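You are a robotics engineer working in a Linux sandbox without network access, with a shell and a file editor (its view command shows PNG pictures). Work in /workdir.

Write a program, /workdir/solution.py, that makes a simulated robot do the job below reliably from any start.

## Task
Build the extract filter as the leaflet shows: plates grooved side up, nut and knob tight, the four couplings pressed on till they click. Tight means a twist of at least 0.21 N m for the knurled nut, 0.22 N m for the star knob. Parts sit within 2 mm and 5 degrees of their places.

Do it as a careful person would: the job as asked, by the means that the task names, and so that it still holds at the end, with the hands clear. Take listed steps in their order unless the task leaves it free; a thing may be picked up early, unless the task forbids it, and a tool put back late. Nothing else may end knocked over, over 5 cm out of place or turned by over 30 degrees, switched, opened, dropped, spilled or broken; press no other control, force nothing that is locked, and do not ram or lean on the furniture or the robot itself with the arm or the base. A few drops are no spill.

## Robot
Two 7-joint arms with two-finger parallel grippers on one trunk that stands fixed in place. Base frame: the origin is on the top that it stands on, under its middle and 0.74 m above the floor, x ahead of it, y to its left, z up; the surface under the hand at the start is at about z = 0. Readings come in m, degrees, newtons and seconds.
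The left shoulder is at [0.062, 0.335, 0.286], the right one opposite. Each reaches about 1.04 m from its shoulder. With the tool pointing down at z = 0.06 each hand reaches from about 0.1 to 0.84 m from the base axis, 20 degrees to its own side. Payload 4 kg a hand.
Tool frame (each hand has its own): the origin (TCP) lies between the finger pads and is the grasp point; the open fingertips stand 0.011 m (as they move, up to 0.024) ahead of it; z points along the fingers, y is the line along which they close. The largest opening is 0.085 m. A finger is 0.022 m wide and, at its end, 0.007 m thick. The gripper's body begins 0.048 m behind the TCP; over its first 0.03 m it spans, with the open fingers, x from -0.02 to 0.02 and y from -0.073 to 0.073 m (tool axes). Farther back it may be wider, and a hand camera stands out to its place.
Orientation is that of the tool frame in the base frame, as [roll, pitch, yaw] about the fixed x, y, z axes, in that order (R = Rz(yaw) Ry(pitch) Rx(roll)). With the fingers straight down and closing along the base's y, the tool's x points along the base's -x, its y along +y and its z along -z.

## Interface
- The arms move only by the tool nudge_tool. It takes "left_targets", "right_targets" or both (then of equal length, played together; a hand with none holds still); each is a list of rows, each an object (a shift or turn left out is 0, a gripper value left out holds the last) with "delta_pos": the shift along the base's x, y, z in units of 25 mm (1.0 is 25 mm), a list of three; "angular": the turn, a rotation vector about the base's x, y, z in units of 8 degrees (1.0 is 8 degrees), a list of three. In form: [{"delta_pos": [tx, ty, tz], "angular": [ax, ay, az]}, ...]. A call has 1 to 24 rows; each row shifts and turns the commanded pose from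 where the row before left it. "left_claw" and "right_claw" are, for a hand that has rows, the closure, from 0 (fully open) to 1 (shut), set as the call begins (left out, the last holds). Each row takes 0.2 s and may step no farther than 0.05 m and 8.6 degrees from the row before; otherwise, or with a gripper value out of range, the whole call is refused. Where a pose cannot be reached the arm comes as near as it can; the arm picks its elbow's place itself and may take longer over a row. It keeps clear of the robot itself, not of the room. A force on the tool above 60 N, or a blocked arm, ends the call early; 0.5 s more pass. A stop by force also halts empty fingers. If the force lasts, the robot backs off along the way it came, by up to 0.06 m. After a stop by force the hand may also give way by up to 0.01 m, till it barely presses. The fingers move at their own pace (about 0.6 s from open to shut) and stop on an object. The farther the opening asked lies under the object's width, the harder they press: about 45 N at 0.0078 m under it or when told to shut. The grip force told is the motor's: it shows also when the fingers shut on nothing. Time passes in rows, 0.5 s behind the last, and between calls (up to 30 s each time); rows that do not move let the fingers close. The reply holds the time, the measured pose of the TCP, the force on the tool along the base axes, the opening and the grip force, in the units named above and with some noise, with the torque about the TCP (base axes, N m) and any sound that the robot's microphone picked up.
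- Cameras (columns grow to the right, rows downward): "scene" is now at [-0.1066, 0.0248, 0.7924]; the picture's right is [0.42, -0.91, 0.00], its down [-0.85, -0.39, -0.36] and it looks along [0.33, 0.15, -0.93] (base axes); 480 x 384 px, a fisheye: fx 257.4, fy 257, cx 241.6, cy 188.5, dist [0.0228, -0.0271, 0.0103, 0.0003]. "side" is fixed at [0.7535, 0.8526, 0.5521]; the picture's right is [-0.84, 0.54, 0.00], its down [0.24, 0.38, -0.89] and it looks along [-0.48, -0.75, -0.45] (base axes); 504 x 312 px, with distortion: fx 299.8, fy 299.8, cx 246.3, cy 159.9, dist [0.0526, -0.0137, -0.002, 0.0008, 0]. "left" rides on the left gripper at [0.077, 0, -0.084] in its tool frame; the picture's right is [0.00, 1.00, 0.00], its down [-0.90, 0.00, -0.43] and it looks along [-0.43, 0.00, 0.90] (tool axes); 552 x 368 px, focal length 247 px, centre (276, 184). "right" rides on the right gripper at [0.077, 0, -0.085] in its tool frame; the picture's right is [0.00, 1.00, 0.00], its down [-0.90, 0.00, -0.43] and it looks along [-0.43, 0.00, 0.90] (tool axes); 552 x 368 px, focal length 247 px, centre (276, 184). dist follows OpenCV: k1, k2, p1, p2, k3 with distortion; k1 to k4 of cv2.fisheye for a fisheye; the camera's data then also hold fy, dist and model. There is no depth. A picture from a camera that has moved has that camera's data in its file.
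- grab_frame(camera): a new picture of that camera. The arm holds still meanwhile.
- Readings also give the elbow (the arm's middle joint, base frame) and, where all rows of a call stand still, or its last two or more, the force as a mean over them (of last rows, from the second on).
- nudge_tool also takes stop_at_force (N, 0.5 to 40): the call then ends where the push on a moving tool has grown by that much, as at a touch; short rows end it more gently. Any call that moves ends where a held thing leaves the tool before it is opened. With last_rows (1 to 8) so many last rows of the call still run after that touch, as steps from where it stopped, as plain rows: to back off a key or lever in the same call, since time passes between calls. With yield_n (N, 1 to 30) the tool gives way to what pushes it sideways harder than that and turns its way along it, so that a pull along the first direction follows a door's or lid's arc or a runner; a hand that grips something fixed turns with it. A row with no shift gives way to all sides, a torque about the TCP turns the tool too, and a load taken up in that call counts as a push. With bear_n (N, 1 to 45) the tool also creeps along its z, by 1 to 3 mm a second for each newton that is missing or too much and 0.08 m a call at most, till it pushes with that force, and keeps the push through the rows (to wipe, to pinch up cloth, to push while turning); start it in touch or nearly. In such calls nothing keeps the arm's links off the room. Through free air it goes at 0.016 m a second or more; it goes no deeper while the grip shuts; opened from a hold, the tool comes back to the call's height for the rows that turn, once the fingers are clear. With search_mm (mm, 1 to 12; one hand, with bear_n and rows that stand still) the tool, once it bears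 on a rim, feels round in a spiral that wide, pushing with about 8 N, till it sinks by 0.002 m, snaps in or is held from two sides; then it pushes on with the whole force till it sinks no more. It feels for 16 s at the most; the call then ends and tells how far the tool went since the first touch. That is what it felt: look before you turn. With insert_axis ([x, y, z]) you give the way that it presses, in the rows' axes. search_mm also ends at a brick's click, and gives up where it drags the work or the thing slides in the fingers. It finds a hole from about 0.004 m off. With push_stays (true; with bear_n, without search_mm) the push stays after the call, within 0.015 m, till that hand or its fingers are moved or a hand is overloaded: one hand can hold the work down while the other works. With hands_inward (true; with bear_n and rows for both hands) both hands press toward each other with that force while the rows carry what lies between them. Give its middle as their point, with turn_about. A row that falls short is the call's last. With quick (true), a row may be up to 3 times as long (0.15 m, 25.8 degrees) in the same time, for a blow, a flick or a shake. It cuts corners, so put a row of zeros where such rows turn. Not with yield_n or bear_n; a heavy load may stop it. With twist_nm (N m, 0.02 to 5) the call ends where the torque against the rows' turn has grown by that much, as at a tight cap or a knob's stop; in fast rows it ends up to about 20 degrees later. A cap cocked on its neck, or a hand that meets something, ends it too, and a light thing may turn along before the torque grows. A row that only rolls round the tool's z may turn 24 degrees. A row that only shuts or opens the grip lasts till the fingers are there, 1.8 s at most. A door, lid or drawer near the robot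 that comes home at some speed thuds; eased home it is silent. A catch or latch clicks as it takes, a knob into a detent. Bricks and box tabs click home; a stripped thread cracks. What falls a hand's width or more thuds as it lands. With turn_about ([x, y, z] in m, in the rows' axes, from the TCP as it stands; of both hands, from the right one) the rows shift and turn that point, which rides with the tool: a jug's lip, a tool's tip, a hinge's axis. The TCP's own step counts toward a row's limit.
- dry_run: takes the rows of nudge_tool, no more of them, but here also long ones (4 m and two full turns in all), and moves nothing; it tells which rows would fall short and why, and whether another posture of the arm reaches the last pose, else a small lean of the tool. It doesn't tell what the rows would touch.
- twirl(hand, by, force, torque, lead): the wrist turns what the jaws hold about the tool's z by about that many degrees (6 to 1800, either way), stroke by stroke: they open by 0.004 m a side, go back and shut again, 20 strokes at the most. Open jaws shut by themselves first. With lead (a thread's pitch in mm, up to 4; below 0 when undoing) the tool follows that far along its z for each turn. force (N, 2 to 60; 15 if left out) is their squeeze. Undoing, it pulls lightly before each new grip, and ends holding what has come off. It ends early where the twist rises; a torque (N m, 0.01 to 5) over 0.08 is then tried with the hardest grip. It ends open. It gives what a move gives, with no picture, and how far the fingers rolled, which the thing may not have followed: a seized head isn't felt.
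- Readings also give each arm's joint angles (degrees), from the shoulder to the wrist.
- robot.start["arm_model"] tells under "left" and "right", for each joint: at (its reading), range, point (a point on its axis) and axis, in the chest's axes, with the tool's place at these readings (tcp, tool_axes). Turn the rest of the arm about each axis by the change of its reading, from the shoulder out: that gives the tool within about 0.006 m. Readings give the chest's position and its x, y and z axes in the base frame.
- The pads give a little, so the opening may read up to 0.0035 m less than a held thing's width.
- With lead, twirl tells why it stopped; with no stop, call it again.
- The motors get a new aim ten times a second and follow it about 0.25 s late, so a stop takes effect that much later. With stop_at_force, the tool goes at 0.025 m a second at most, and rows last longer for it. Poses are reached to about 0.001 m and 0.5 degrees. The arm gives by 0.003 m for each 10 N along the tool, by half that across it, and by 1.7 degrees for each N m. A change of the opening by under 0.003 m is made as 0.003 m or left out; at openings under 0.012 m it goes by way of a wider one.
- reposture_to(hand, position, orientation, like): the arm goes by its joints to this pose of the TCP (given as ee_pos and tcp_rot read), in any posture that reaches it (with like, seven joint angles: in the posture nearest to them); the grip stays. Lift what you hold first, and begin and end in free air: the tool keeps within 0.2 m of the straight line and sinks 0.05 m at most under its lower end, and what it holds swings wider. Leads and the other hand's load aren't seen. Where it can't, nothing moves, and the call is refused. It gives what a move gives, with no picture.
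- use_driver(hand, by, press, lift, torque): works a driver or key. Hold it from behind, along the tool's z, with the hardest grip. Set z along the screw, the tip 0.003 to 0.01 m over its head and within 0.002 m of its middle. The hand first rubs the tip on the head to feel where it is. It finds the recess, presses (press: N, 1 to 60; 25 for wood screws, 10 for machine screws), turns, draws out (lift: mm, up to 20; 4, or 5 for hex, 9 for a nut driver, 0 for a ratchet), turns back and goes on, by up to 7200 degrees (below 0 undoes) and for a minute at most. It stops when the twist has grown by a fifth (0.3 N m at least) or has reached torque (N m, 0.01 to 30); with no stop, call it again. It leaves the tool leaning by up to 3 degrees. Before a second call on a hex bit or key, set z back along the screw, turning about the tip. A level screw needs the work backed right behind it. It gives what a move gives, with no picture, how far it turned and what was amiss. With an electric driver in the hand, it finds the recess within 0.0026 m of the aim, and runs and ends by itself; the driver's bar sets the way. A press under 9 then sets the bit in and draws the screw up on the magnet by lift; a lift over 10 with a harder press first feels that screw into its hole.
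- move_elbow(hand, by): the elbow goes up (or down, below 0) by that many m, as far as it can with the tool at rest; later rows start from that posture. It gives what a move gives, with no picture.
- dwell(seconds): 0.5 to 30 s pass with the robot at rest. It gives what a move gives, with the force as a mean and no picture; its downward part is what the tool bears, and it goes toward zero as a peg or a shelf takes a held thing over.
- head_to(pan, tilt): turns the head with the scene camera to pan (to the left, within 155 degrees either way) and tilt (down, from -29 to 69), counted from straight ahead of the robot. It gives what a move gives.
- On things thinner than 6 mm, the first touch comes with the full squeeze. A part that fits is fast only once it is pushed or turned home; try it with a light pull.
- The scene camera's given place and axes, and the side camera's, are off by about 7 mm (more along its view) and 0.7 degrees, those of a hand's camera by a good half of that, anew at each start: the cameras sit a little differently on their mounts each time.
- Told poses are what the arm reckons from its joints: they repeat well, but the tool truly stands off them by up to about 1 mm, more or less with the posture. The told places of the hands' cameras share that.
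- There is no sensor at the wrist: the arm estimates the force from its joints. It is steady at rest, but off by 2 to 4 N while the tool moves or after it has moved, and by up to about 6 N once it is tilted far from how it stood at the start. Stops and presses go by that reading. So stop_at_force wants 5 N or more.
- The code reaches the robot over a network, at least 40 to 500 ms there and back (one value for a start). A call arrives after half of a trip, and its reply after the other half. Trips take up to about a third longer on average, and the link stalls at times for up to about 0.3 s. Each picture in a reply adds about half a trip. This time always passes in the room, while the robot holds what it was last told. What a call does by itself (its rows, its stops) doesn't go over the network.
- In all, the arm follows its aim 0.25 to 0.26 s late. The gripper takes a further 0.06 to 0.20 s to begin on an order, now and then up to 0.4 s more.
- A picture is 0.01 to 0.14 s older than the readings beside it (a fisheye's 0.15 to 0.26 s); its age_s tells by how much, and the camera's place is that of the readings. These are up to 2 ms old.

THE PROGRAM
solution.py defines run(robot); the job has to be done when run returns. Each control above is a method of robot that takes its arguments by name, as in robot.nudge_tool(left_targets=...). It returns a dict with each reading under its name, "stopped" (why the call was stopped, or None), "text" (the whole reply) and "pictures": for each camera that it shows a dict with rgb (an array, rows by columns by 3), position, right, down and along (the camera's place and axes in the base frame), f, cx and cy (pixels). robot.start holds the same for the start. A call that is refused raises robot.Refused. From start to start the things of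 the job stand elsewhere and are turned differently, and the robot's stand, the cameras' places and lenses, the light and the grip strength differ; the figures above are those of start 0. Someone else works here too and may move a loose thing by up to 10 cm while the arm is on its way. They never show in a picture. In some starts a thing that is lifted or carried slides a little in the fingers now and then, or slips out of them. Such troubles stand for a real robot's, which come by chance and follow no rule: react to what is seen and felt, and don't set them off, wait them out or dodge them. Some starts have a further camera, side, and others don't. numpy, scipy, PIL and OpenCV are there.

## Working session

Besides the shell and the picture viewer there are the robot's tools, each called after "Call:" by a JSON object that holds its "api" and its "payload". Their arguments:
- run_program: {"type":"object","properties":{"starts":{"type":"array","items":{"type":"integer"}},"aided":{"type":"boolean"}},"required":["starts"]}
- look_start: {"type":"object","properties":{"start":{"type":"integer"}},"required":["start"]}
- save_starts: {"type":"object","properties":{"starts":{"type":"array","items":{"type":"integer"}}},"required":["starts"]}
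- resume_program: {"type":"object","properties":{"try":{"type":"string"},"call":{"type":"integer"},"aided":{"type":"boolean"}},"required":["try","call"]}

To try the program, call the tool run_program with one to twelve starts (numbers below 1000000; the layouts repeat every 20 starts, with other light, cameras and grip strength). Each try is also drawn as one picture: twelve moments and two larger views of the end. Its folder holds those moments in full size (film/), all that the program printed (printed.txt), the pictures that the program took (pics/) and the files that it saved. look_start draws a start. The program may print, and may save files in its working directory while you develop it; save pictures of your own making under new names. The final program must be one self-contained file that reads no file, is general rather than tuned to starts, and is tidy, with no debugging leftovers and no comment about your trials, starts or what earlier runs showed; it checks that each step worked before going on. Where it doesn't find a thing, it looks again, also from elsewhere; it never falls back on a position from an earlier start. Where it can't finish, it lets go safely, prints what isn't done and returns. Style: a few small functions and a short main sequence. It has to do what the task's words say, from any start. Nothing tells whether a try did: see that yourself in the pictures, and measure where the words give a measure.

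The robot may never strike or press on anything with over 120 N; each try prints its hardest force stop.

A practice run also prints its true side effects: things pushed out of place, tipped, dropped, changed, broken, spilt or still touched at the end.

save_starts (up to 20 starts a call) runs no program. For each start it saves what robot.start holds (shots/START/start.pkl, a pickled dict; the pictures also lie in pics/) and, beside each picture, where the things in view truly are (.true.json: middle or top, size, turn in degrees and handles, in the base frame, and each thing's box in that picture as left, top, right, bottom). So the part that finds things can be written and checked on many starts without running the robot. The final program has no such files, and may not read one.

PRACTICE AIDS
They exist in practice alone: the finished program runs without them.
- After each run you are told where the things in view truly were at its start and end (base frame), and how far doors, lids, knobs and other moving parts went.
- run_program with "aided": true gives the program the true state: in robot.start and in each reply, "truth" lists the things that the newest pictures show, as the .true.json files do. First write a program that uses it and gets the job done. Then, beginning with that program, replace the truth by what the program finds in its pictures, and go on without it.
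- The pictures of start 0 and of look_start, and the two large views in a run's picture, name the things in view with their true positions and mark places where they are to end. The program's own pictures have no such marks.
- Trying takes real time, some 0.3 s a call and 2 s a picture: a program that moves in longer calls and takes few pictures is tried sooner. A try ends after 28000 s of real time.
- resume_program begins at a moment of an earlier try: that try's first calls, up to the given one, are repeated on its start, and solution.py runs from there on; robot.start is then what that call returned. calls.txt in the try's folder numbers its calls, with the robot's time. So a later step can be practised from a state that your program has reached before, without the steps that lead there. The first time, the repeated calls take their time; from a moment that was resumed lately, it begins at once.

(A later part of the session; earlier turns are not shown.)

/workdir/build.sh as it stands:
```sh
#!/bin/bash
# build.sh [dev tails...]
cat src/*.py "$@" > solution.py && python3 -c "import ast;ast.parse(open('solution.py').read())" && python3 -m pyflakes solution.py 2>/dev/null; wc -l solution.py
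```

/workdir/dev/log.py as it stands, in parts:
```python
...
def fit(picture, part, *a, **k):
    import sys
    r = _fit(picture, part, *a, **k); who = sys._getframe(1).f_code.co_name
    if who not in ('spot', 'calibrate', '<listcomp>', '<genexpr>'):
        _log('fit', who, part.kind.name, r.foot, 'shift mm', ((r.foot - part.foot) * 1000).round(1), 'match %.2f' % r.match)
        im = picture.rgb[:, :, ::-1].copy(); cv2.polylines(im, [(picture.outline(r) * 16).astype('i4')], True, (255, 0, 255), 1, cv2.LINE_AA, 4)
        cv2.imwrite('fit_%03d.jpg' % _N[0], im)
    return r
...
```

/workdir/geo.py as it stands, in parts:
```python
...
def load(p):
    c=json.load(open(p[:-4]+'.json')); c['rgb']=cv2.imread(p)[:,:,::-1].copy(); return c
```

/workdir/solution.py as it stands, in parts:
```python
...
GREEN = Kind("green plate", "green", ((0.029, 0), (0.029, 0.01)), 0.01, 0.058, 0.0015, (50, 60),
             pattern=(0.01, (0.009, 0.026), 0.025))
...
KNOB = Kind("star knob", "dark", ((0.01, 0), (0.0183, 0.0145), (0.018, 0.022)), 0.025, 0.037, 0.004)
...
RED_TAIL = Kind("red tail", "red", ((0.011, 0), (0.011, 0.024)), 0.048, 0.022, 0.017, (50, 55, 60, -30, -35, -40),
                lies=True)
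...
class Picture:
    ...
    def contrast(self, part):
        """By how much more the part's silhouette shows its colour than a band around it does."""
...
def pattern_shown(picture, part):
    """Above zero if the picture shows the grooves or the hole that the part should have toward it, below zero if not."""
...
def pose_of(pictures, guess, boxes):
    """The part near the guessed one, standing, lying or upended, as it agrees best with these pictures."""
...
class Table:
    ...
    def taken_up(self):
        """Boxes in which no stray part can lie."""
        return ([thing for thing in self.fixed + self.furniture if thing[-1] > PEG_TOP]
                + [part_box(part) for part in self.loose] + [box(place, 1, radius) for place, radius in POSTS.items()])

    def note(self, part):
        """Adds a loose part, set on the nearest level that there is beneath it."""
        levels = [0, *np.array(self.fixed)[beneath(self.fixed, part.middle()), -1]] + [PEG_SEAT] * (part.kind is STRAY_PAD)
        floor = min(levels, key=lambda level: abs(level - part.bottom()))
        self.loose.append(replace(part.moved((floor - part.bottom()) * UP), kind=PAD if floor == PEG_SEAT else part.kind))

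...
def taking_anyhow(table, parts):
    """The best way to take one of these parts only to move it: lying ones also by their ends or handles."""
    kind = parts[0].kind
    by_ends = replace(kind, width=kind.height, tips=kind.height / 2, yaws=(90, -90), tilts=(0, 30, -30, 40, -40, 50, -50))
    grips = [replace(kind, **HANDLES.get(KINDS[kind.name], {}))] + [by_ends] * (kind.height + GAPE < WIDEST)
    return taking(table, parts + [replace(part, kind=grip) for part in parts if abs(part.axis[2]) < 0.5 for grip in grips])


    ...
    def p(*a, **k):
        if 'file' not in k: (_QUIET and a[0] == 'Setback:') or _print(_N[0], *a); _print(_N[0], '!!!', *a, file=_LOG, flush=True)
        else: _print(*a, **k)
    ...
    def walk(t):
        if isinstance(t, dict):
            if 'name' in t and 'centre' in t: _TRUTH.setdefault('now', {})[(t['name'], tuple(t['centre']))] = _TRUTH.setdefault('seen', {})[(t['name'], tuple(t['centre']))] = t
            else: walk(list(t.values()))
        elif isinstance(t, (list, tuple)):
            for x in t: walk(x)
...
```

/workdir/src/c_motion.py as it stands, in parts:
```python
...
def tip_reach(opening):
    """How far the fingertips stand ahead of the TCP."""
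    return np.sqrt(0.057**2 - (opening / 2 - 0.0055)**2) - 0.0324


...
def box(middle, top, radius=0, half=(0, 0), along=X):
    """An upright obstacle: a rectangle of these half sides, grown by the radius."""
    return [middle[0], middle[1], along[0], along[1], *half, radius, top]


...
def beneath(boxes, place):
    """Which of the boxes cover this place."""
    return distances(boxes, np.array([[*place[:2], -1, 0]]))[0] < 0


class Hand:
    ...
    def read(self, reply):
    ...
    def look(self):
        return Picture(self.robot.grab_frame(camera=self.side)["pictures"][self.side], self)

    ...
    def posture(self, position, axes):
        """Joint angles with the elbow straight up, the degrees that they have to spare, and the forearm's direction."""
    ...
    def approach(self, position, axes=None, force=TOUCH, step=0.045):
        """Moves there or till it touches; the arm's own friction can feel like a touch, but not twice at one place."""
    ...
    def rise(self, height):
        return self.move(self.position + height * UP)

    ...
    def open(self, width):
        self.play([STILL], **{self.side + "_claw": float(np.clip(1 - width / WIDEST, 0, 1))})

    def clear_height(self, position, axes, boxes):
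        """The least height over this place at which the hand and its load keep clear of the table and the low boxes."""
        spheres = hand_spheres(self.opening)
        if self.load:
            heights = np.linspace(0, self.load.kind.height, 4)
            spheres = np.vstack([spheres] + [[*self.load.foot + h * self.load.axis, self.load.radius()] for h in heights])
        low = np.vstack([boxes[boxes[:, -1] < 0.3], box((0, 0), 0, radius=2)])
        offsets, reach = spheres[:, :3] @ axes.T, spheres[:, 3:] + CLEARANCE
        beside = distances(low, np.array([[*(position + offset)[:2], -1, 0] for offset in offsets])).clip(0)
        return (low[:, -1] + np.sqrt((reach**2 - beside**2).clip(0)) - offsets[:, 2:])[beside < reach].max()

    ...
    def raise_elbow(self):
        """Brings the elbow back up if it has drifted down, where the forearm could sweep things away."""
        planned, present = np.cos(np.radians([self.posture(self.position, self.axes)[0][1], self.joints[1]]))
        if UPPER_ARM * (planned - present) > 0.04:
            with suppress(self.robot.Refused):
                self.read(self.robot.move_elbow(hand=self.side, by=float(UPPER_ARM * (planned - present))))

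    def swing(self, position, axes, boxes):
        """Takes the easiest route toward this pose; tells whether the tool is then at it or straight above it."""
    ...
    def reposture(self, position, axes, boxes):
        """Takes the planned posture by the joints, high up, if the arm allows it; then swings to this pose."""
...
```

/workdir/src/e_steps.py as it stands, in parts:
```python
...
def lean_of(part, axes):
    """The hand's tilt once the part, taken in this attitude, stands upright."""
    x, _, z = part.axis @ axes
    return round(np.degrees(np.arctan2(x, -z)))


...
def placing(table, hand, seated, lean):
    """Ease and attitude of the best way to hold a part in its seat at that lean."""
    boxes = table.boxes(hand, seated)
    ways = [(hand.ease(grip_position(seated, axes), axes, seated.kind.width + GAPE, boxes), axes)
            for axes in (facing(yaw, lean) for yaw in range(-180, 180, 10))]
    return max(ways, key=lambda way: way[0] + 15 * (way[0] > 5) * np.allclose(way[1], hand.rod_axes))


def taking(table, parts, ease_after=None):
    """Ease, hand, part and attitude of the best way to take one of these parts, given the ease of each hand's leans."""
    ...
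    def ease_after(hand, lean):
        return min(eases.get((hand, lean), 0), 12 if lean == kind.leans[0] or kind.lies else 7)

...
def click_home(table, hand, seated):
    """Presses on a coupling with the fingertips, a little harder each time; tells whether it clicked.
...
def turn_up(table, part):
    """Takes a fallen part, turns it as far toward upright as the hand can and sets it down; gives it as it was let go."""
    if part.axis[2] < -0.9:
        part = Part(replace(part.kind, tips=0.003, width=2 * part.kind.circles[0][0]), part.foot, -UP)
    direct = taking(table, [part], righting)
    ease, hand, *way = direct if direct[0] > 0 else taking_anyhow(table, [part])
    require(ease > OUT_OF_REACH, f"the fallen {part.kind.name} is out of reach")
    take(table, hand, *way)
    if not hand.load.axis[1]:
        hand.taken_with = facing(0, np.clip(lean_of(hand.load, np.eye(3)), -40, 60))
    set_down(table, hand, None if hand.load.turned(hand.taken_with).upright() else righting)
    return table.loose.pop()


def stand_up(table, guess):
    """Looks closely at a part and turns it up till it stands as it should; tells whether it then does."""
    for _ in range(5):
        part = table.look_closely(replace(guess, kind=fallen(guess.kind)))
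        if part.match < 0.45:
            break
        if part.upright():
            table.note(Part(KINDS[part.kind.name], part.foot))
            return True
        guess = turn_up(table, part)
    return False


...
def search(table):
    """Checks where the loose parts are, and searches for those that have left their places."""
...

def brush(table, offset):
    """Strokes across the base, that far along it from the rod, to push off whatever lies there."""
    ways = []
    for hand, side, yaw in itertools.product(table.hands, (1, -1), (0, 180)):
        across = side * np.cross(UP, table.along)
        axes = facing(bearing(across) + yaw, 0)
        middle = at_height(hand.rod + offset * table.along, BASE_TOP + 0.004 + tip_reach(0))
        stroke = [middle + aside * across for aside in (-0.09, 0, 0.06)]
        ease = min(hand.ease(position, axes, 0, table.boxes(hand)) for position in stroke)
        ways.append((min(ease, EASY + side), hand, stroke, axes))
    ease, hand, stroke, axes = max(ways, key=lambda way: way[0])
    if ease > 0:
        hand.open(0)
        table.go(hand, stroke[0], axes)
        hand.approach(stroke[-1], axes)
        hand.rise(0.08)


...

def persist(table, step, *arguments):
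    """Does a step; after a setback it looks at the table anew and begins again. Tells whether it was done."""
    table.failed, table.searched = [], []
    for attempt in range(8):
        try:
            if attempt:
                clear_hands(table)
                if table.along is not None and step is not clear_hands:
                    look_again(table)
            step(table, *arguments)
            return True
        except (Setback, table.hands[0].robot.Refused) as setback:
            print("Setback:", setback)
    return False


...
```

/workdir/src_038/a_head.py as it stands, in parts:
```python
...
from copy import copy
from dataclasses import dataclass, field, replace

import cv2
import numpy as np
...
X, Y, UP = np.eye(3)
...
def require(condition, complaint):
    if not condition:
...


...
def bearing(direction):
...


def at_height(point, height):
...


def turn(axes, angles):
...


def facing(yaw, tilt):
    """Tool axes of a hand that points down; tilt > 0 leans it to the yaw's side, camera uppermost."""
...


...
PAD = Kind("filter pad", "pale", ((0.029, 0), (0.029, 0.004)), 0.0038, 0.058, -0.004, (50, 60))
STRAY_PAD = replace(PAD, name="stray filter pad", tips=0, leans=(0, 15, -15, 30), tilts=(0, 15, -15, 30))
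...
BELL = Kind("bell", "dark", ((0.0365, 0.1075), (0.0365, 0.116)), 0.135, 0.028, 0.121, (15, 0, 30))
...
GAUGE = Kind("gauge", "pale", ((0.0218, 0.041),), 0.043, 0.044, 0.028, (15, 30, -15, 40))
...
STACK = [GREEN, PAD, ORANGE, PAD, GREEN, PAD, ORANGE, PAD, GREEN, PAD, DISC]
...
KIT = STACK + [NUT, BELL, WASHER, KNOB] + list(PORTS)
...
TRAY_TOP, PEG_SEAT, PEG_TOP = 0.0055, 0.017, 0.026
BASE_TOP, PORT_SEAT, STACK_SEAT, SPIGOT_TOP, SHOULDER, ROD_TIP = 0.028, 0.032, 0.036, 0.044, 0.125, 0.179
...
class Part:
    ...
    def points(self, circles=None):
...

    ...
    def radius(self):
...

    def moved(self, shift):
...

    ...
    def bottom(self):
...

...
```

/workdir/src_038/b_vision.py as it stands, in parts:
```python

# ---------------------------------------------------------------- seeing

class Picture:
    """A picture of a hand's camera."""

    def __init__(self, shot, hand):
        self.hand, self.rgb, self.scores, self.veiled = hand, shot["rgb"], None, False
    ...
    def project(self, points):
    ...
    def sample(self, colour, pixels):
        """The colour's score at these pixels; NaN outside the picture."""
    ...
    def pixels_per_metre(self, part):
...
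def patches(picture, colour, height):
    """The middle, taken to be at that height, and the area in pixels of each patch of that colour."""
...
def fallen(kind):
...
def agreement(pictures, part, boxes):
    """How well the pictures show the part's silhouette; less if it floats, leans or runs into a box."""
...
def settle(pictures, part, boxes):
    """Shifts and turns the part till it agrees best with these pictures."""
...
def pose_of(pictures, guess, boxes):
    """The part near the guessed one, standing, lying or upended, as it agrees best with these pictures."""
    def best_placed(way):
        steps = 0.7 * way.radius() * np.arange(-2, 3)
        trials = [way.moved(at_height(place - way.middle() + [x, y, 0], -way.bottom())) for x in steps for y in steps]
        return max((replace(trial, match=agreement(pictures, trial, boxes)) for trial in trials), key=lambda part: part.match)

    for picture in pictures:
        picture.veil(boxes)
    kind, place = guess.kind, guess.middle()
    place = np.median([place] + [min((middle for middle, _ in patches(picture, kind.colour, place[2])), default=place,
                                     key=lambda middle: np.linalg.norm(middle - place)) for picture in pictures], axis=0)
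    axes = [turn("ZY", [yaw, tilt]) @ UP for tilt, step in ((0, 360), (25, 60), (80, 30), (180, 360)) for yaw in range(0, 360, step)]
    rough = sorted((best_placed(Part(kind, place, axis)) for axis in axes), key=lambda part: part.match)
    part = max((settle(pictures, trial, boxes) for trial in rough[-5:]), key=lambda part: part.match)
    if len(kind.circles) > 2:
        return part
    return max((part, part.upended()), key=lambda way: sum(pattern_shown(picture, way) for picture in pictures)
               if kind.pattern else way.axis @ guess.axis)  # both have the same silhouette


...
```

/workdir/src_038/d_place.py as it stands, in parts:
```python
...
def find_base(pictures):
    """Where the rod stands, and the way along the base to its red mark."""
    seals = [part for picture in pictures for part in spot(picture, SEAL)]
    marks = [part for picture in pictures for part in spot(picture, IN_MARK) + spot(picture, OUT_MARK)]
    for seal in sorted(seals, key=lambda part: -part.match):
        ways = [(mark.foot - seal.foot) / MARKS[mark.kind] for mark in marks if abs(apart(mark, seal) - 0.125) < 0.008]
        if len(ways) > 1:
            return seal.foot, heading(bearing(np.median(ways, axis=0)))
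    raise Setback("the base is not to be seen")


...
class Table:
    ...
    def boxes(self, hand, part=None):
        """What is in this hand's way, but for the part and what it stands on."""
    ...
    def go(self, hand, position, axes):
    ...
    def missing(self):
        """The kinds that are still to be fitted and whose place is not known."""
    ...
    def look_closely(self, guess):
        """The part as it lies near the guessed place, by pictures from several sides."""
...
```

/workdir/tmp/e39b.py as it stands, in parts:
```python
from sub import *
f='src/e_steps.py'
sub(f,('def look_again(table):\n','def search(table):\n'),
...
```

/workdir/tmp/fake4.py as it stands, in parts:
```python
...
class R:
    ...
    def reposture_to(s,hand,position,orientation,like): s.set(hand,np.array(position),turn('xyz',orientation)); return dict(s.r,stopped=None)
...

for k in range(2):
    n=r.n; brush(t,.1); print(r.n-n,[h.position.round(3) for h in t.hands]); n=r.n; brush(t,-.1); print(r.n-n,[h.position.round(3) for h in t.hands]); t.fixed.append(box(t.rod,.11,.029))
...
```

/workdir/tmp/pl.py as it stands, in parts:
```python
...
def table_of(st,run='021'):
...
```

```bash
cd /workdir && export OMP_NUM_THREADS=1 && cp -r src src_039 && python3 - <<'E'
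s=open('src/e_steps.py').read()
old=s[s.index("def brush(table, offset):"):s.index("def persist(table")]
new='''def brush(table, offset, across):
    """Strokes across the base, that far along it from the rod, to push off whatever lies there."""
    ways = []
    for hand, yaw in itertools.product(table.hands, (0, 180)):
        axes = facing(bearing(across) + yaw, 0)
        middle = at_height(hand.rod + offset * table.along, BASE_TOP + 0.002 + tip_reach(0))
        stroke = [middle + aside * across for aside in (-0.08, 0, 0.06)]
        ways.append((min(hand.ease(position, axes, 0, table.boxes(hand)) for position in stroke), hand, stroke, axes))
    ease, hand, stroke, axes = max(ways, key=lambda way: way[0])
    if ease > 0:
        hand.open(0)
        table.go(hand, stroke[0] + 0.03 * UP, axes)
        hand.approach(stroke[0], axes)
        hand.approach(stroke[-1], axes)
        hand.rise(0.08)


def look_again(table):
    """Searches the table; a disc that isn't on it may lie on the base, where it is hard to tell from the metal."""
    search(table)
    if set(table.missing()) & set(STACK):
        for offset, side in itertools.product((0.1, -0.1), (1, -1)):
            brush(table, offset, side * np.cross(UP, table.along))
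        search(table)


'''
s=s.replace(old,new)
s=s.replace('''    """Looks closely at a part and turns it up till it stands as it should; tells whether it then does."""
    for _ in range(5):
        part = table.look_closely(replace(guess, kind=fallen(guess.kind)))
        if part.match < 0.45:
''','''    """Looks closely at a part and turns it up till it stands as it should; tells whether it then does."""
    flat = guess.kind.width > 5 * guess.kind.height  # any bright rim looks somewhat like a disc on its edge
    for _ in range(5):
        part = table.look_closely(replace(guess, kind=fallen(guess.kind)))
        if part.match < (0.72 if flat else 0.45):
''')
open('src/e_steps.py','w').write(s)
E
./build.sh; awk 'length>120 {print FILENAME":"FNR": "length": "$0}' src/*.py; which pycodestyle flake8 black 2>/dev/null; python3 -m pycodestyle --version
```

```text
1375 solution.py
src/a_head.py:91: 123:     GAUGE: {"tips": 0.035, "circles": ((0.011, 0), (0.011, 0.027), (0.0218, 0.028), (0.0218, 0.042)), "colour": "neutral"},
src/a_head.py:149: 122:         return self.foot[2] + min(height * self.axis[2] - radius * np.hypot(*self.axis[:2]) for radius, height in circles)
src/b_vision.py:93: 129:         around = cv2.dilate(within, np.ones((3, 3), np.uint8), iterations=int(0.3 * part.radius() * self.pixels_per_metre(part)))
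src/b_vision.py:131: 128:         return np.nan_to_num(np.clip(0.25 - picture.sample("ground", picture.project(middle + line)) / 0.12, 0, 1)).mean(axis=1)
src/b_vision.py:215: 121:     """Places where the pictures show a patch of about that kind's colour and size, those that most agree about first."""
src/b_vision.py:246: 121:     """Above zero if the picture shows the grooves or the hole that the part should have toward it, below zero if not."""
src/b_vision.py:248: 123:     rings = picture.sample("light", picture.project(part.points([(radius, height) for radius in np.linspace(*radii, 24)])))
src/b_vision.py:259: 126:         return max((replace(trial, match=agreement(pictures, trial, boxes)) for trial in trials), key=lambda part: part.match)
src/b_vision.py:265: 121:                                      key=lambda middle: np.linalg.norm(middle - place)) for picture in pictures], axis=0)
src/b_vision.py:266: 133:     axes = [turn("ZY", [yaw, tilt]) @ UP for tilt, step in ((0, 360), (25, 60), (80, 30), (180, 360)) for yaw in range(0, 360, step)]
src/c_motion.py:103: 125:         wrist = np.degrees([np.arctan2(w[1, 2], w[0, 2]), np.arccos(np.clip(w[2, 2], -1, 1)), np.arctan2(-w[2, 1], w[2, 0])])
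src/c_motion.py:117: 122:         """Above zero if the hand can come down to this pose: the lesser of spare degrees and half millimetres of room."""
src/c_motion.py:137: 125:         if self.load and (abs(self.opening - self.load.kind.width) > 0.006 or "left the tool" in str(self.reply["stopped"])):
src/c_motion.py:191: 122:             spheres = np.vstack([spheres] + [[*self.load.foot + h * self.load.axis, self.load.radius()] for h in heights])
src/c_motion.py:245: 126:             self.read(self.robot.reposture_to(hand=self.side, position=list(high), like=list(self.posture(high, attitude)[0]),
src/c_motion.py:246: 126:                                               orientation=list(Rotation.from_matrix(attitude).as_euler("xyz", degrees=True))))
src/c_motion.py:252: 131:             require(any(self.reposture(position, axes, boxes) for _ in range(3)), f"the {self.side} arm found no way to its place")
src/d_place.py:3: 122: STATIONS = [((0.36, 0.52), (0.38, 0.32), (0.3, 0.12)), ((0.22, 0.5), (0.5, 0.45), (0.46, 0.2), (0.26, 0.2), (0.36, 0.02))]
src/d_place.py:44: 125:     return [box(foot + back * (depth + 0.16) / 2, 1.75 * depth + 0.025, half=((0.16 - depth) / 2 + 0.003, 0.216), along=back)
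src/d_place.py:114: 125:         arms = [box(other.shoulder, 0.36 if other is hand else 0.8, 0.05 if other is hand else 0.07) for other in self.hands]
src/d_place.py:147: 132:         return list((Counter(self.to_do) - Counter(PAD if part.kind is STRAY_PAD else part.kind for part in self.loose)).elements())
src/d_place.py:156: 123:         levels = [0, *np.array(self.fixed)[beneath(self.fixed, part.middle()), -1]] + [PEG_SEAT] * (part.kind is STRAY_PAD)
src/d_place.py:158: 122:         self.loose.append(replace(part.moved((floor - part.bottom()) * UP), kind=PAD if floor == PEG_SEAT else part.kind))
src/e_steps.py:36: 125:             after = ease_after(hand, lean_of(part, axes)) if ease_after else (20 if part.kind in KIT else 14) - abs(tilt) / 5
src/e_steps.py:124: 122:     by_ends = replace(kind, width=kind.height, tips=kind.height / 2, yaws=(90, -90), tilts=(0, 30, -30, 40, -40, 50, -50))
src/e_steps.py:126: 123:     return taking(table, parts + [replace(part, kind=grip) for part in parts if abs(part.axis[2]) < 0.5 for grip in grips])
src/e_steps.py:169: 129:     axes = placing(table, hand, Part(kind, seat), min(kind.leans, key=lambda lean: abs(lean - lean_of(hand.load, np.eye(3)))))[1]
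src/e_steps.py:285: 122:     require(fit(hand.look(), Part(kind, at_height(hand.rod, height)), 0.008).match > 0.3, "the washer is not on the bell")
src/e_steps.py:335: 126:     require("snap" in hand.sounds or any(click_home(table, hand, seated) for _ in range(3)), f"the {kind.name} did not click")
src/e_steps.py:362: 122:     """Takes a fallen part, turns it as far toward upright as the hand can and sets it down; gives it as it was let go."""
python3.13: No module named pycodestyle
```

```bash
cd /workdir && export OMP_NUM_THREADS=1 && cp -r src tmp/src_pre && python3 - <<'E'
def edit(f, pairs):
    s=open(f).read()
    for a,b in pairs:
        assert s.count(a)==1,(f,a,s.count(a))
        s=s.replace(a,b)
    open(f,'w').write(s)
edit('src/a_head.py',[
('''    GAUGE: {"tips": 0.035, "circles": ((0.011, 0), (0.011, 0.027), (0.0218, 0.028), (0.0218, 0.042)), "colour": "neutral"},
    BELL: {"tips": 0.112, "circles": ((0.036, 0), (0.0365, 0.116), (0.014, 0.116), (0.014, 0.135)), "colour": "neutral",
           "width": 0.073},
''','''    GAUGE: {"tips": 0.035, "circles": ((0.011, 0), (0.011, 0.027), (0.0218, 0.028), (0.0218, 0.042)),
            "colour": "neutral"},
    BELL: {"tips": 0.112, "circles": ((0.036, 0), (0.0365, 0.116), (0.014, 0.116), (0.014, 0.135)),
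           "colour": "neutral", "width": 0.073},
'''),
('''        return self.foot[2] + min(height * self.axis[2] - radius * np.hypot(*self.axis[:2]) for radius, height in circles)
''','''        slant = np.hypot(*self.axis[:2])
        return self.foot[2] + min(height * self.axis[2] - radius * slant for radius, height in circles)
'''),
])
edit('src/b_vision.py',[
('''        around = cv2.dilate(within, np.ones((3, 3), np.uint8), iterations=int(0.3 * part.radius() * self.pixels_per_metre(part)))
''','''        band = int(0.3 * part.radius() * self.pixels_per_metre(part))
        around = cv2.dilate(within, np.ones((3, 3), np.uint8), iterations=band)
'''),
('''        return np.nan_to_num(np.clip(0.25 - picture.sample("ground", picture.project(middle + line)) / 0.12, 0, 1)).mean(axis=1)
''','''        ground = picture.sample("ground", picture.project(middle + line))
        return np.nan_to_num(np.clip(0.25 - ground / 0.12, 0, 1)).mean(axis=1)
'''),
('''Places where the pictures show a patch of about that kind's colour and size, those that most agree about first.''','''Places where the pictures show a patch of about that kind's colour and size, the likeliest first.'''),
('''Above zero if the picture shows the grooves or the hole that the part should have toward it, below zero if not.''','''Above zero if the picture shows the grooves or the hole that the part should turn to it, below zero if not.'''),
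('''    rings = picture.sample("light", picture.project(part.points([(radius, height) for radius in np.linspace(*radii, 24)])))
''','''    circles = [(radius, height) for radius in np.linspace(*radii, 24)]
    rings = picture.sample("light", picture.project(part.points(circles)))
'''),
('''        return max((replace(trial, match=agreement(pictures, trial, boxes)) for trial in trials), key=lambda part: part.match)

''','''        return max((replace(trial, match=agreement(pictures, trial, boxes)) for trial in trials), key=BY_MATCH)

    def nearest_patch(picture):
        middles = [middle for middle, _ in patches(picture, kind.colour, guessed[2])]
        return min(middles, key=lambda middle: np.linalg.norm(middle - guessed), default=guessed)

'''),
('''    kind, place = guess.kind, guess.middle()
    place = np.median([place] + [min((middle for middle, _ in patches(picture, kind.colour, place[2])), default=place,
                                     key=lambda middle: np.linalg.norm(middle - place)) for picture in pictures], axis=0)
    axes = [turn("ZY", [yaw, tilt]) @ UP for tilt, step in ((0, 360), (25, 60), (80, 30), (180, 360)) for yaw in range(0, 360, step)]
    rough = sorted((best_placed(Part(kind, place, axis)) for axis in axes), key=lambda part: part.match)
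    part = max((settle(pictures, trial, boxes) for trial in rough[-5:]), key=lambda part: part.match)
''','''    kind, guessed = guess.kind, guess.middle()
    place = np.median([guessed, *map(nearest_patch, pictures)], axis=0)
    axes = [turn("ZY", [yaw, tilt]) @ UP
            for tilt, step in ((0, 360), (25, 60), (80, 30), (180, 360)) for yaw in range(0, 360, step)]
    rough = sorted((best_placed(Part(kind, place, axis)) for axis in axes), key=BY_MATCH)
    part = max((settle(pictures, trial, boxes) for trial in rough[-5:]), key=BY_MATCH)
'''),
('''# ---------------------------------------------------------------- seeing

''','''# ---------------------------------------------------------------- seeing

BY_MATCH = attrgetter("match")


'''),
])
edit('src/a_head.py',[('from dataclasses import dataclass, field, replace\n','from dataclasses import dataclass, field, replace\nfrom operator import attrgetter\n')])
edit('src/c_motion.py',[
('''        wrist = np.degrees([np.arctan2(w[1, 2], w[0, 2]), np.arccos(np.clip(w[2, 2], -1, 1)), np.arctan2(-w[2, 1], w[2, 0])])
''','''        wrist = np.degrees([np.arctan2(w[1, 2], w[0, 2]), np.arccos(np.clip(w[2, 2], -1, 1)),
                            np.arctan2(-w[2, 1], w[2, 0])])
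'''),
('''Above zero if the hand can come down to this pose: the lesser of spare degrees and half millimetres of room.''','''Above zero if the hand can come down to this pose: the lesser of spare degrees and half mm of room.'''),
('''        if self.load and (abs(self.opening - self.load.kind.width) > 0.006 or "left the tool" in str(self.reply["stopped"])):
''','''        lost = "left the tool" in str(self.reply["stopped"])
        if self.load and (lost or abs(self.opening - self.load.kind.width) > 0.006):
'''),
('''            heights = np.linspace(0, self.load.kind.height, 4)
            spheres = np.vstack([spheres] + [[*self.load.foot + h * self.load.axis, self.load.radius()] for h in heights])
''','''            spine = self.load.foot + np.linspace(0, self.load.kind.height, 4)[:, None] * self.load.axis
            spheres = np.vstack([spheres] + [[*point, self.load.radius()] for point in spine])
'''),
('''        with suppress(self.robot.Refused):
            self.read(self.robot.reposture_to(hand=self.side, position=list(high), like=list(self.posture(high, attitude)[0]),
                                              orientation=list(Rotation.from_matrix(attitude).as_euler("xyz", degrees=True))))
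''','''        angles = Rotation.from_matrix(attitude).as_euler("xyz", degrees=True)
        with suppress(self.robot.Refused):
            self.read(self.robot.reposture_to(hand=self.side, position=list(high), orientation=list(angles),
                                              like=list(self.posture(high, attitude)[0])))
'''),
('''            require(any(self.reposture(position, axes, boxes) for _ in range(3)), f"the {self.side} arm found no way to its place")
''','''            require(any(self.reposture(position, axes, boxes) for _ in range(3)),
                    f"the {self.side} arm found no way to its place")
'''),
])
edit('src/d_place.py',[
('''STATIONS = [((0.36, 0.52), (0.38, 0.32), (0.3, 0.12)), ((0.22, 0.5), (0.5, 0.45), (0.46, 0.2), (0.26, 0.2), (0.36, 0.02))]
''','''STATIONS = [((0.36, 0.52), (0.38, 0.32), (0.3, 0.12)),  # two rounds of places from which a hand looks at its side
            ((0.22, 0.5), (0.5, 0.45), (0.46, 0.2), (0.26, 0.2), (0.36, 0.02))]
'''),
('''    return [box(foot + back * (depth + 0.16) / 2, 1.75 * depth + 0.025, half=((0.16 - depth) / 2 + 0.003, 0.216), along=back)
            for depth in np.linspace(0, 0.14, 11)]
''','''    return [box(foot + back * (depth + 0.16) / 2, 1.75 * depth + 0.025,
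                half=((0.16 - depth) / 2 + 0.003, 0.216), along=back) for depth in np.linspace(0, 0.14, 11)]
'''),
('''        arms = [box(other.shoulder, 0.36 if other is hand else 0.8, 0.05 if other is hand else 0.07) for other in self.hands]
''','''        arms = [box(other.shoulder, *((0.36, 0.05) if other is hand else (0.8, 0.07))) for other in self.hands]
'''),
('''        return list((Counter(self.to_do) - Counter(PAD if part.kind is STRAY_PAD else part.kind for part in self.loose)).elements())
''','''        known = Counter(PAD if part.kind is STRAY_PAD else part.kind for part in self.loose)
        return list((Counter(self.to_do) - known).elements())
'''),
('''        levels = [0, *np.array(self.fixed)[beneath(self.fixed, part.middle()), -1]] + [PEG_SEAT] * (part.kind is STRAY_PAD)
        floor = min(levels, key=lambda level: abs(level - part.bottom()))
        self.loose.append(replace(part.moved((floor - part.bottom()) * UP), kind=PAD if floor == PEG_SEAT else part.kind))
''','''        tops = np.array(self.fixed)[beneath(self.fixed, part.middle()), -1]
        floor = min([0, *tops] + [PEG_SEAT] * (part.kind is STRAY_PAD), key=lambda level: abs(level - part.bottom()))
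        part = part.moved((floor - part.bottom()) * UP)
        self.loose.append(replace(part, kind=PAD) if floor == PEG_SEAT else part)
'''),
('''sorted(seals, key=lambda part: -part.match)''','''sorted(seals, key=BY_MATCH, reverse=True)'''),
])
edit('src/e_steps.py',[
('''            after = ease_after(hand, lean_of(part, axes)) if ease_after else (20 if part.kind in KIT else 14) - abs(tilt) / 5
''','''            liking = (20 if part.kind in KIT else 14) - abs(tilt) / 5
            after = ease_after(hand, lean_of(part, axes)) if ease_after else liking
'''),
('''    by_ends = replace(kind, width=kind.height, tips=kind.height / 2, yaws=(90, -90), tilts=(0, 30, -30, 40, -40, 50, -50))
''','''    by_ends = replace(kind, width=kind.height, tips=kind.height / 2, yaws=(90, -90),
                      tilts=(0, 30, -30, 40, -40, 50, -50))
'''),
('''    return taking(table, parts + [replace(part, kind=grip) for part in parts if abs(part.axis[2]) < 0.5 for grip in grips])
''','''    lying = [replace(part, kind=other) for part in parts if abs(part.axis[2]) < 0.5 for other in grips]
    return taking(table, parts + lying)
'''),
('''    axes = placing(table, hand, Part(kind, seat), min(kind.leans, key=lambda lean: abs(lean - lean_of(hand.load, np.eye(3)))))[1]
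''','''    lean = min(kind.leans, key=lambda other: abs(other - lean_of(hand.load, np.eye(3))))
    axes = placing(table, hand, Part(kind, seat), lean)[1]
'''),
('''    require(fit(hand.look(), Part(kind, at_height(hand.rod, height)), 0.008).match > 0.3, "the washer is not on the bell")
''','''    seen = fit(hand.look(), Part(kind, at_height(hand.rod, height)), 0.008)
    require(seen.match > 0.3, "the washer is not on the bell")
'''),
('''    require("snap" in hand.sounds or any(click_home(table, hand, seated) for _ in range(3)), f"the {kind.name} did not click")
''','''    clicked = "snap" in hand.sounds or any(click_home(table, hand, seated) for _ in range(3))
    require(clicked, f"the {kind.name} did not click")
'''),
('''Takes a fallen part, turns it as far toward upright as the hand can and sets it down; gives it as it was let go.''','''Takes a fallen part, turns it as far toward upright as the hand can and sets it down; gives it as let go.'''),
('''        except (Setback, table.hands[0].robot.Refused) as setback:''','''        except (Setback, ValueError, table.hands[0].robot.Refused) as setback:'''),
])
import glob
F=sorted(glob.glob('src/*.py'))
for f in F:
    s=open(f).read().strip('\n')
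    open(f,'w').write(s+('\n' if f==F[-1] else '\n\n\n'))
E
./build.sh; awk 'length>120 {print FNR": "length": "$0}' solution.py; python3 - <<'E'
import re
s=open('/workdir/solution.py').read()
print(len(re.findall(r'\n{4,}',s)), len(re.findall(r' +\n',s)))
import ast
t=ast.parse(s)
defs=[n.name for n in ast.walk(t) if isinstance(n,(ast.FunctionDef,ast.ClassDef))]+[x.id for n in t.body if isinstance(n,ast.Assign) for tg in n.targets for x in ast.walk(tg) if isinstance(x,ast.Name)]
print('unused:',[d for d in set(defs) if len(re.findall(r'\b'+d+r'\b',s))<2])
E
./build.sh dev/log.py; for t in fake fake2 fake3; do timeout 150 python3 tmp/$t.py 30 2>&1 | tail -2; done
```

```text
1399 solution.py
0 0
unused: ['run']
1472 solution.py
30 ok 417 calls 0 log errors
sealing washer 90: lean 60 -> tilt 0 z 0.000
the nut did not take the thread [(array([ 0.4, -0.4,  0. ]), array([0., 0., 1.]))] []
[  44.    5.   -0.   79.    0.   95. -131.] [43.  5. -0. 79. -0. 95. 71.] [ 46.   5.  -0.  79.   0.  95. -67.] 30 ok 431 calls 0 log errors
```

```bash
cd /workdir && export OMP_NUM_THREADS=1 && cat tmp/rp.py | head -40; sed -n 1,30p tmp/pl.py
```

```text
import sys,glob,re,pickle,os; sys.path.insert(0,'.')
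from geo import load
for f in sorted(glob.glob('src/*.py')): exec(open(f).read())
np.set_printoptions(suppress=True,precision=4,linewidth=200)
class H: pass
def open_run(name):
    d=glob.glob('runs/%s'%name)[0]; log=open(d+'/log.txt').read(); hands={}; P={}
    for side in ('left','right'):
        h=hands[side]=H(); h.side=side; h.mount=np.zeros(6)
        m=re.findall(r'calibrate %s \[(.*?)\] \[(.*?)\]'%side,log)
        if m: h.mount=np.r_[np.array(m[-1][0].split(),float)/1000,np.radians(np.array(m[-1][1].split(),float))]
        fs=[f for f in sorted(glob.glob(d+'/pics/*_%s.png'%side)) if '/000_' not in f]
        P.update({int(os.path.basename(f).split('_')[0]):(f,h) for f in fs})
        h.table_colour=table_colour([Picture(load(f),h) for f in fs[:3]])
    grabs=[int(l.split()[0]) for l in open(d+'/calls.txt') if 'grab_frame' in l]
    P=dict(zip(grabs[-len(P):],[P[k] for k in sorted(P)]))
    class Near(dict):
        def __getitem__(s,n): f,h=s.get(max(k for k in s if k<=n)); return Picture(load(f),h)
    return Near(P),log
def draw(p,parts,im=None):
    im=p.rgb[:,:,::-1].copy() if im is None else im
    for q in parts: cv2.polylines(im,[(p.outline(q)*16).astype('i4')],True,(255,0,255),1,cv2.LINE_AA,4)
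    return im
COL={'table':(60,80,110),'brass':(0,255,255),'green':(0,200,0),'orange':(0,140,255),'red':(0,0,255),'tray':(160,110,0),'blue':(255,0,0),'pale':(255,255,255),'dark':(90,0,90)}
def classes(p):
    im=np.zeros_like(p.rgb)
    for k,c in COL.items(): im[p.score(k)>0]=c
    return im
exec(open('tmp/rp.py').read())
import time
def yt(ax): return '%d/%d' % (round(bearing(ax[:, 1]) - 90), round(np.degrees(np.arctan2(ax[2, 0], -ax[2, 2]))))
def table_of(st,run='021'):
    class R: start=pickle.load(open('shots/%d/start.pkl'%(st%20),'rb'))
    t=Table(R); PP,log=open_run('%s_start%d'%(run,st)); P=[PP[k] for k in sorted(PP)[:6]]
    t.rod,t.along=find_base(P); t.take_stock(P)
    for h in t.hands: h.rod_axes=placing(t,h,Part(GREEN,at_height(t.rod,STACK_SEAT)),50)[1]
    return t,P
if __name__=='__main__':
  for st in map(int,sys.argv[2:]):
    t,P=table_of(st,sys.argv[1]); t0=time.time()
    F=np.array(t.furniture); print(st,'rod',t.rod[:2],round(bearing(t.along),1),'edge-rod %.3f'%(F[0,1]+.5-t.rod[1]),'leaflet',F[2,:2]-.08*F[2,2:4],round(bearing(F[2,2:4])),len(t.loose),'disc %.2f cap %.2f'%tuple([p.match for p in t.loose if p.kind is k][0] for k in (DISC,CAP)))
    z=.036; out=[]
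    for k in KIT:
        seat=at_height(t.rod+PORTS.get(k,0)*t.along,{NUT:.122,BELL:.028,WASHER:.163,KNOB:.177}.get(k,.032 if k in PORTS else z)); z+=k.height
        pl={(h,l):placing(t,h,Part(k,seat),l) for h in t.hands for l in k.leans}
        parts=[p for p in t.loose if p.kind is k]
        d=taking(t,parts,lambda h,l:min(pl.get((h,l),(0,))[0],12 if l==k.leans[0] or k.lies else 7))
        s=k.name.split()[-1][:4]+':'
        if np.isfinite(d[0]): s+='%s%d(%s)'%(d[1].side[0],d[0],yt(d[3]))
        if d[0]<EASY:
            d=taking(t,parts,lambda h,l:30); s+='**%s%d(%s)@%s'%(d[1].side[0],d[0],yt(d[3]),d[2].foot[:2].round(2))
        if '**' in s or d[0]<7: out.append(s)
        t.loose.remove(d[2])
        if k is BELL: t.fixed += [box(t.rod, 0.15, .037), box(t.rod, 0.2, 0.02)]
        if k in PORTS:
            t.fixed.append(part_box(Part(k,seat))); top=Part(FINGERTIPS,seat+k.height*UP)
            e,ax=max((placing(t, d[1], top, lean) for lean in (0, 15, -15, 30)), key=lambda way: min(way[0], 8))
            if k.lies: out.append('top %d %s'%(e,yt(ax)))
```

```bash
cd /workdir && export OMP_NUM_THREADS=1 && cat > tmp/same.py <<'E'
import sys
SRC=sys.argv[1]
exec(open('tmp/pl.py').read().split("if __name__")[0].replace("exec(open('tmp/rp.py').read())","exec(open('tmp/rp.py').read().replace('src/*.py',SRC+'/*.py'))"))
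t,P=table_of(124,'038')
print(t.rod,t.along,[(p.kind.name[:5],*p.foot.round(4).tolist(),round(float(p.match),3)) for p in t.loose][-6:])
k=[p for p in t.loose if p.kind is KNOB][0]; t.loose.remove(k)
P2=sorted(P,key=lambda p:-p.contrast(k))[:2]
r=pose_of(P2,replace(k,kind=fallen(KNOB)),t.taken_up()); print(r.foot,r.axis,r.match,[m.name for m in t.missing()])
pad=[p for p in t.loose if p.kind is PAD][0]; t.note(replace(pad,kind=STRAY_PAD)); t.note(k); print([(p.kind.name,p.foot) for p in t.loose[-2:]], pattern_shown(P[3],[p for p in t.loose if p.kind is GREEN][0]))
print(t.boxes(t.hands[0])[-3:].tolist(), taking_anyhow(t,[p for p in t.loose if p.kind is RED_TAIL])[0])
E
timeout 200 python3 tmp/same.py src > tmp/a.txt 2>&1 & timeout 200 python3 tmp/same.py tmp/src_pre > tmp/b.txt 2>&1; wait; cmp tmp/a.txt tmp/b.txt && echo SAME; cut -c1-300 tmp/a.txt
sed -i 's/^for k in range(2):/for k in range(1):/; s/n=r.n; brush(t,.1);.*/[(brush(t,o,s*np.cross(UP,t.along)),print(r.n)) for o in (.1,-.1) for s in (1,-1)]/' tmp/fake4.py; timeout 100 python3 tmp/fake4.py 31 | tail -5
./build.sh; cp -r src src_040; cp solution.py tmp/final_040.py; md5sum solution.py
```

```text
SAME
[0.2893 0.1102 0.    ] [0.0024 1.     0.    ] [('press', 0.0791, -0.164, 0.0, 1.0), ('knurl', 0.389, -0.18, 0.0, 1.0), ('star ', 0.46, -0.2174, -0.0, 1.0), ('blue ', 0.4414, 0.1483, 0.011, 1.0), ('red t', 0.1431, 0.2436, 0.011, 0.982), ('bell', 0.5731, -0.291, 0.0, 1.0)]
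[ 0.4587 -0.2178  0.0002] [ 0.0137 -0.0119  0.9998] 0.7541905209684757 ['star knob']
[('filter pad', array([0.3098, 0.5577, 0.017 ])), ('star knob', array([ 0.46  , -0.2174,  0.    ]))] 0.0
[[0.06, 0.33, 1.0, 0.0, 0.0, 0.0, 0.05, 0.36], [0.06, -0.33, 1.0, 0.0, 0.0, 0.0, 0.07, 0.8], [0.0, 0.0, 1.0, 0.0, 0.0, 0.0, 0.06, 1.0]] 9.606853642932428
8
13
23
29
[0.2904 0.0097 0.    ] [-0.0013  1.      0.    ]
1399 solution.py
6942f1a5c901be93f4f0ba9ad6a4c69d  solution.py
```

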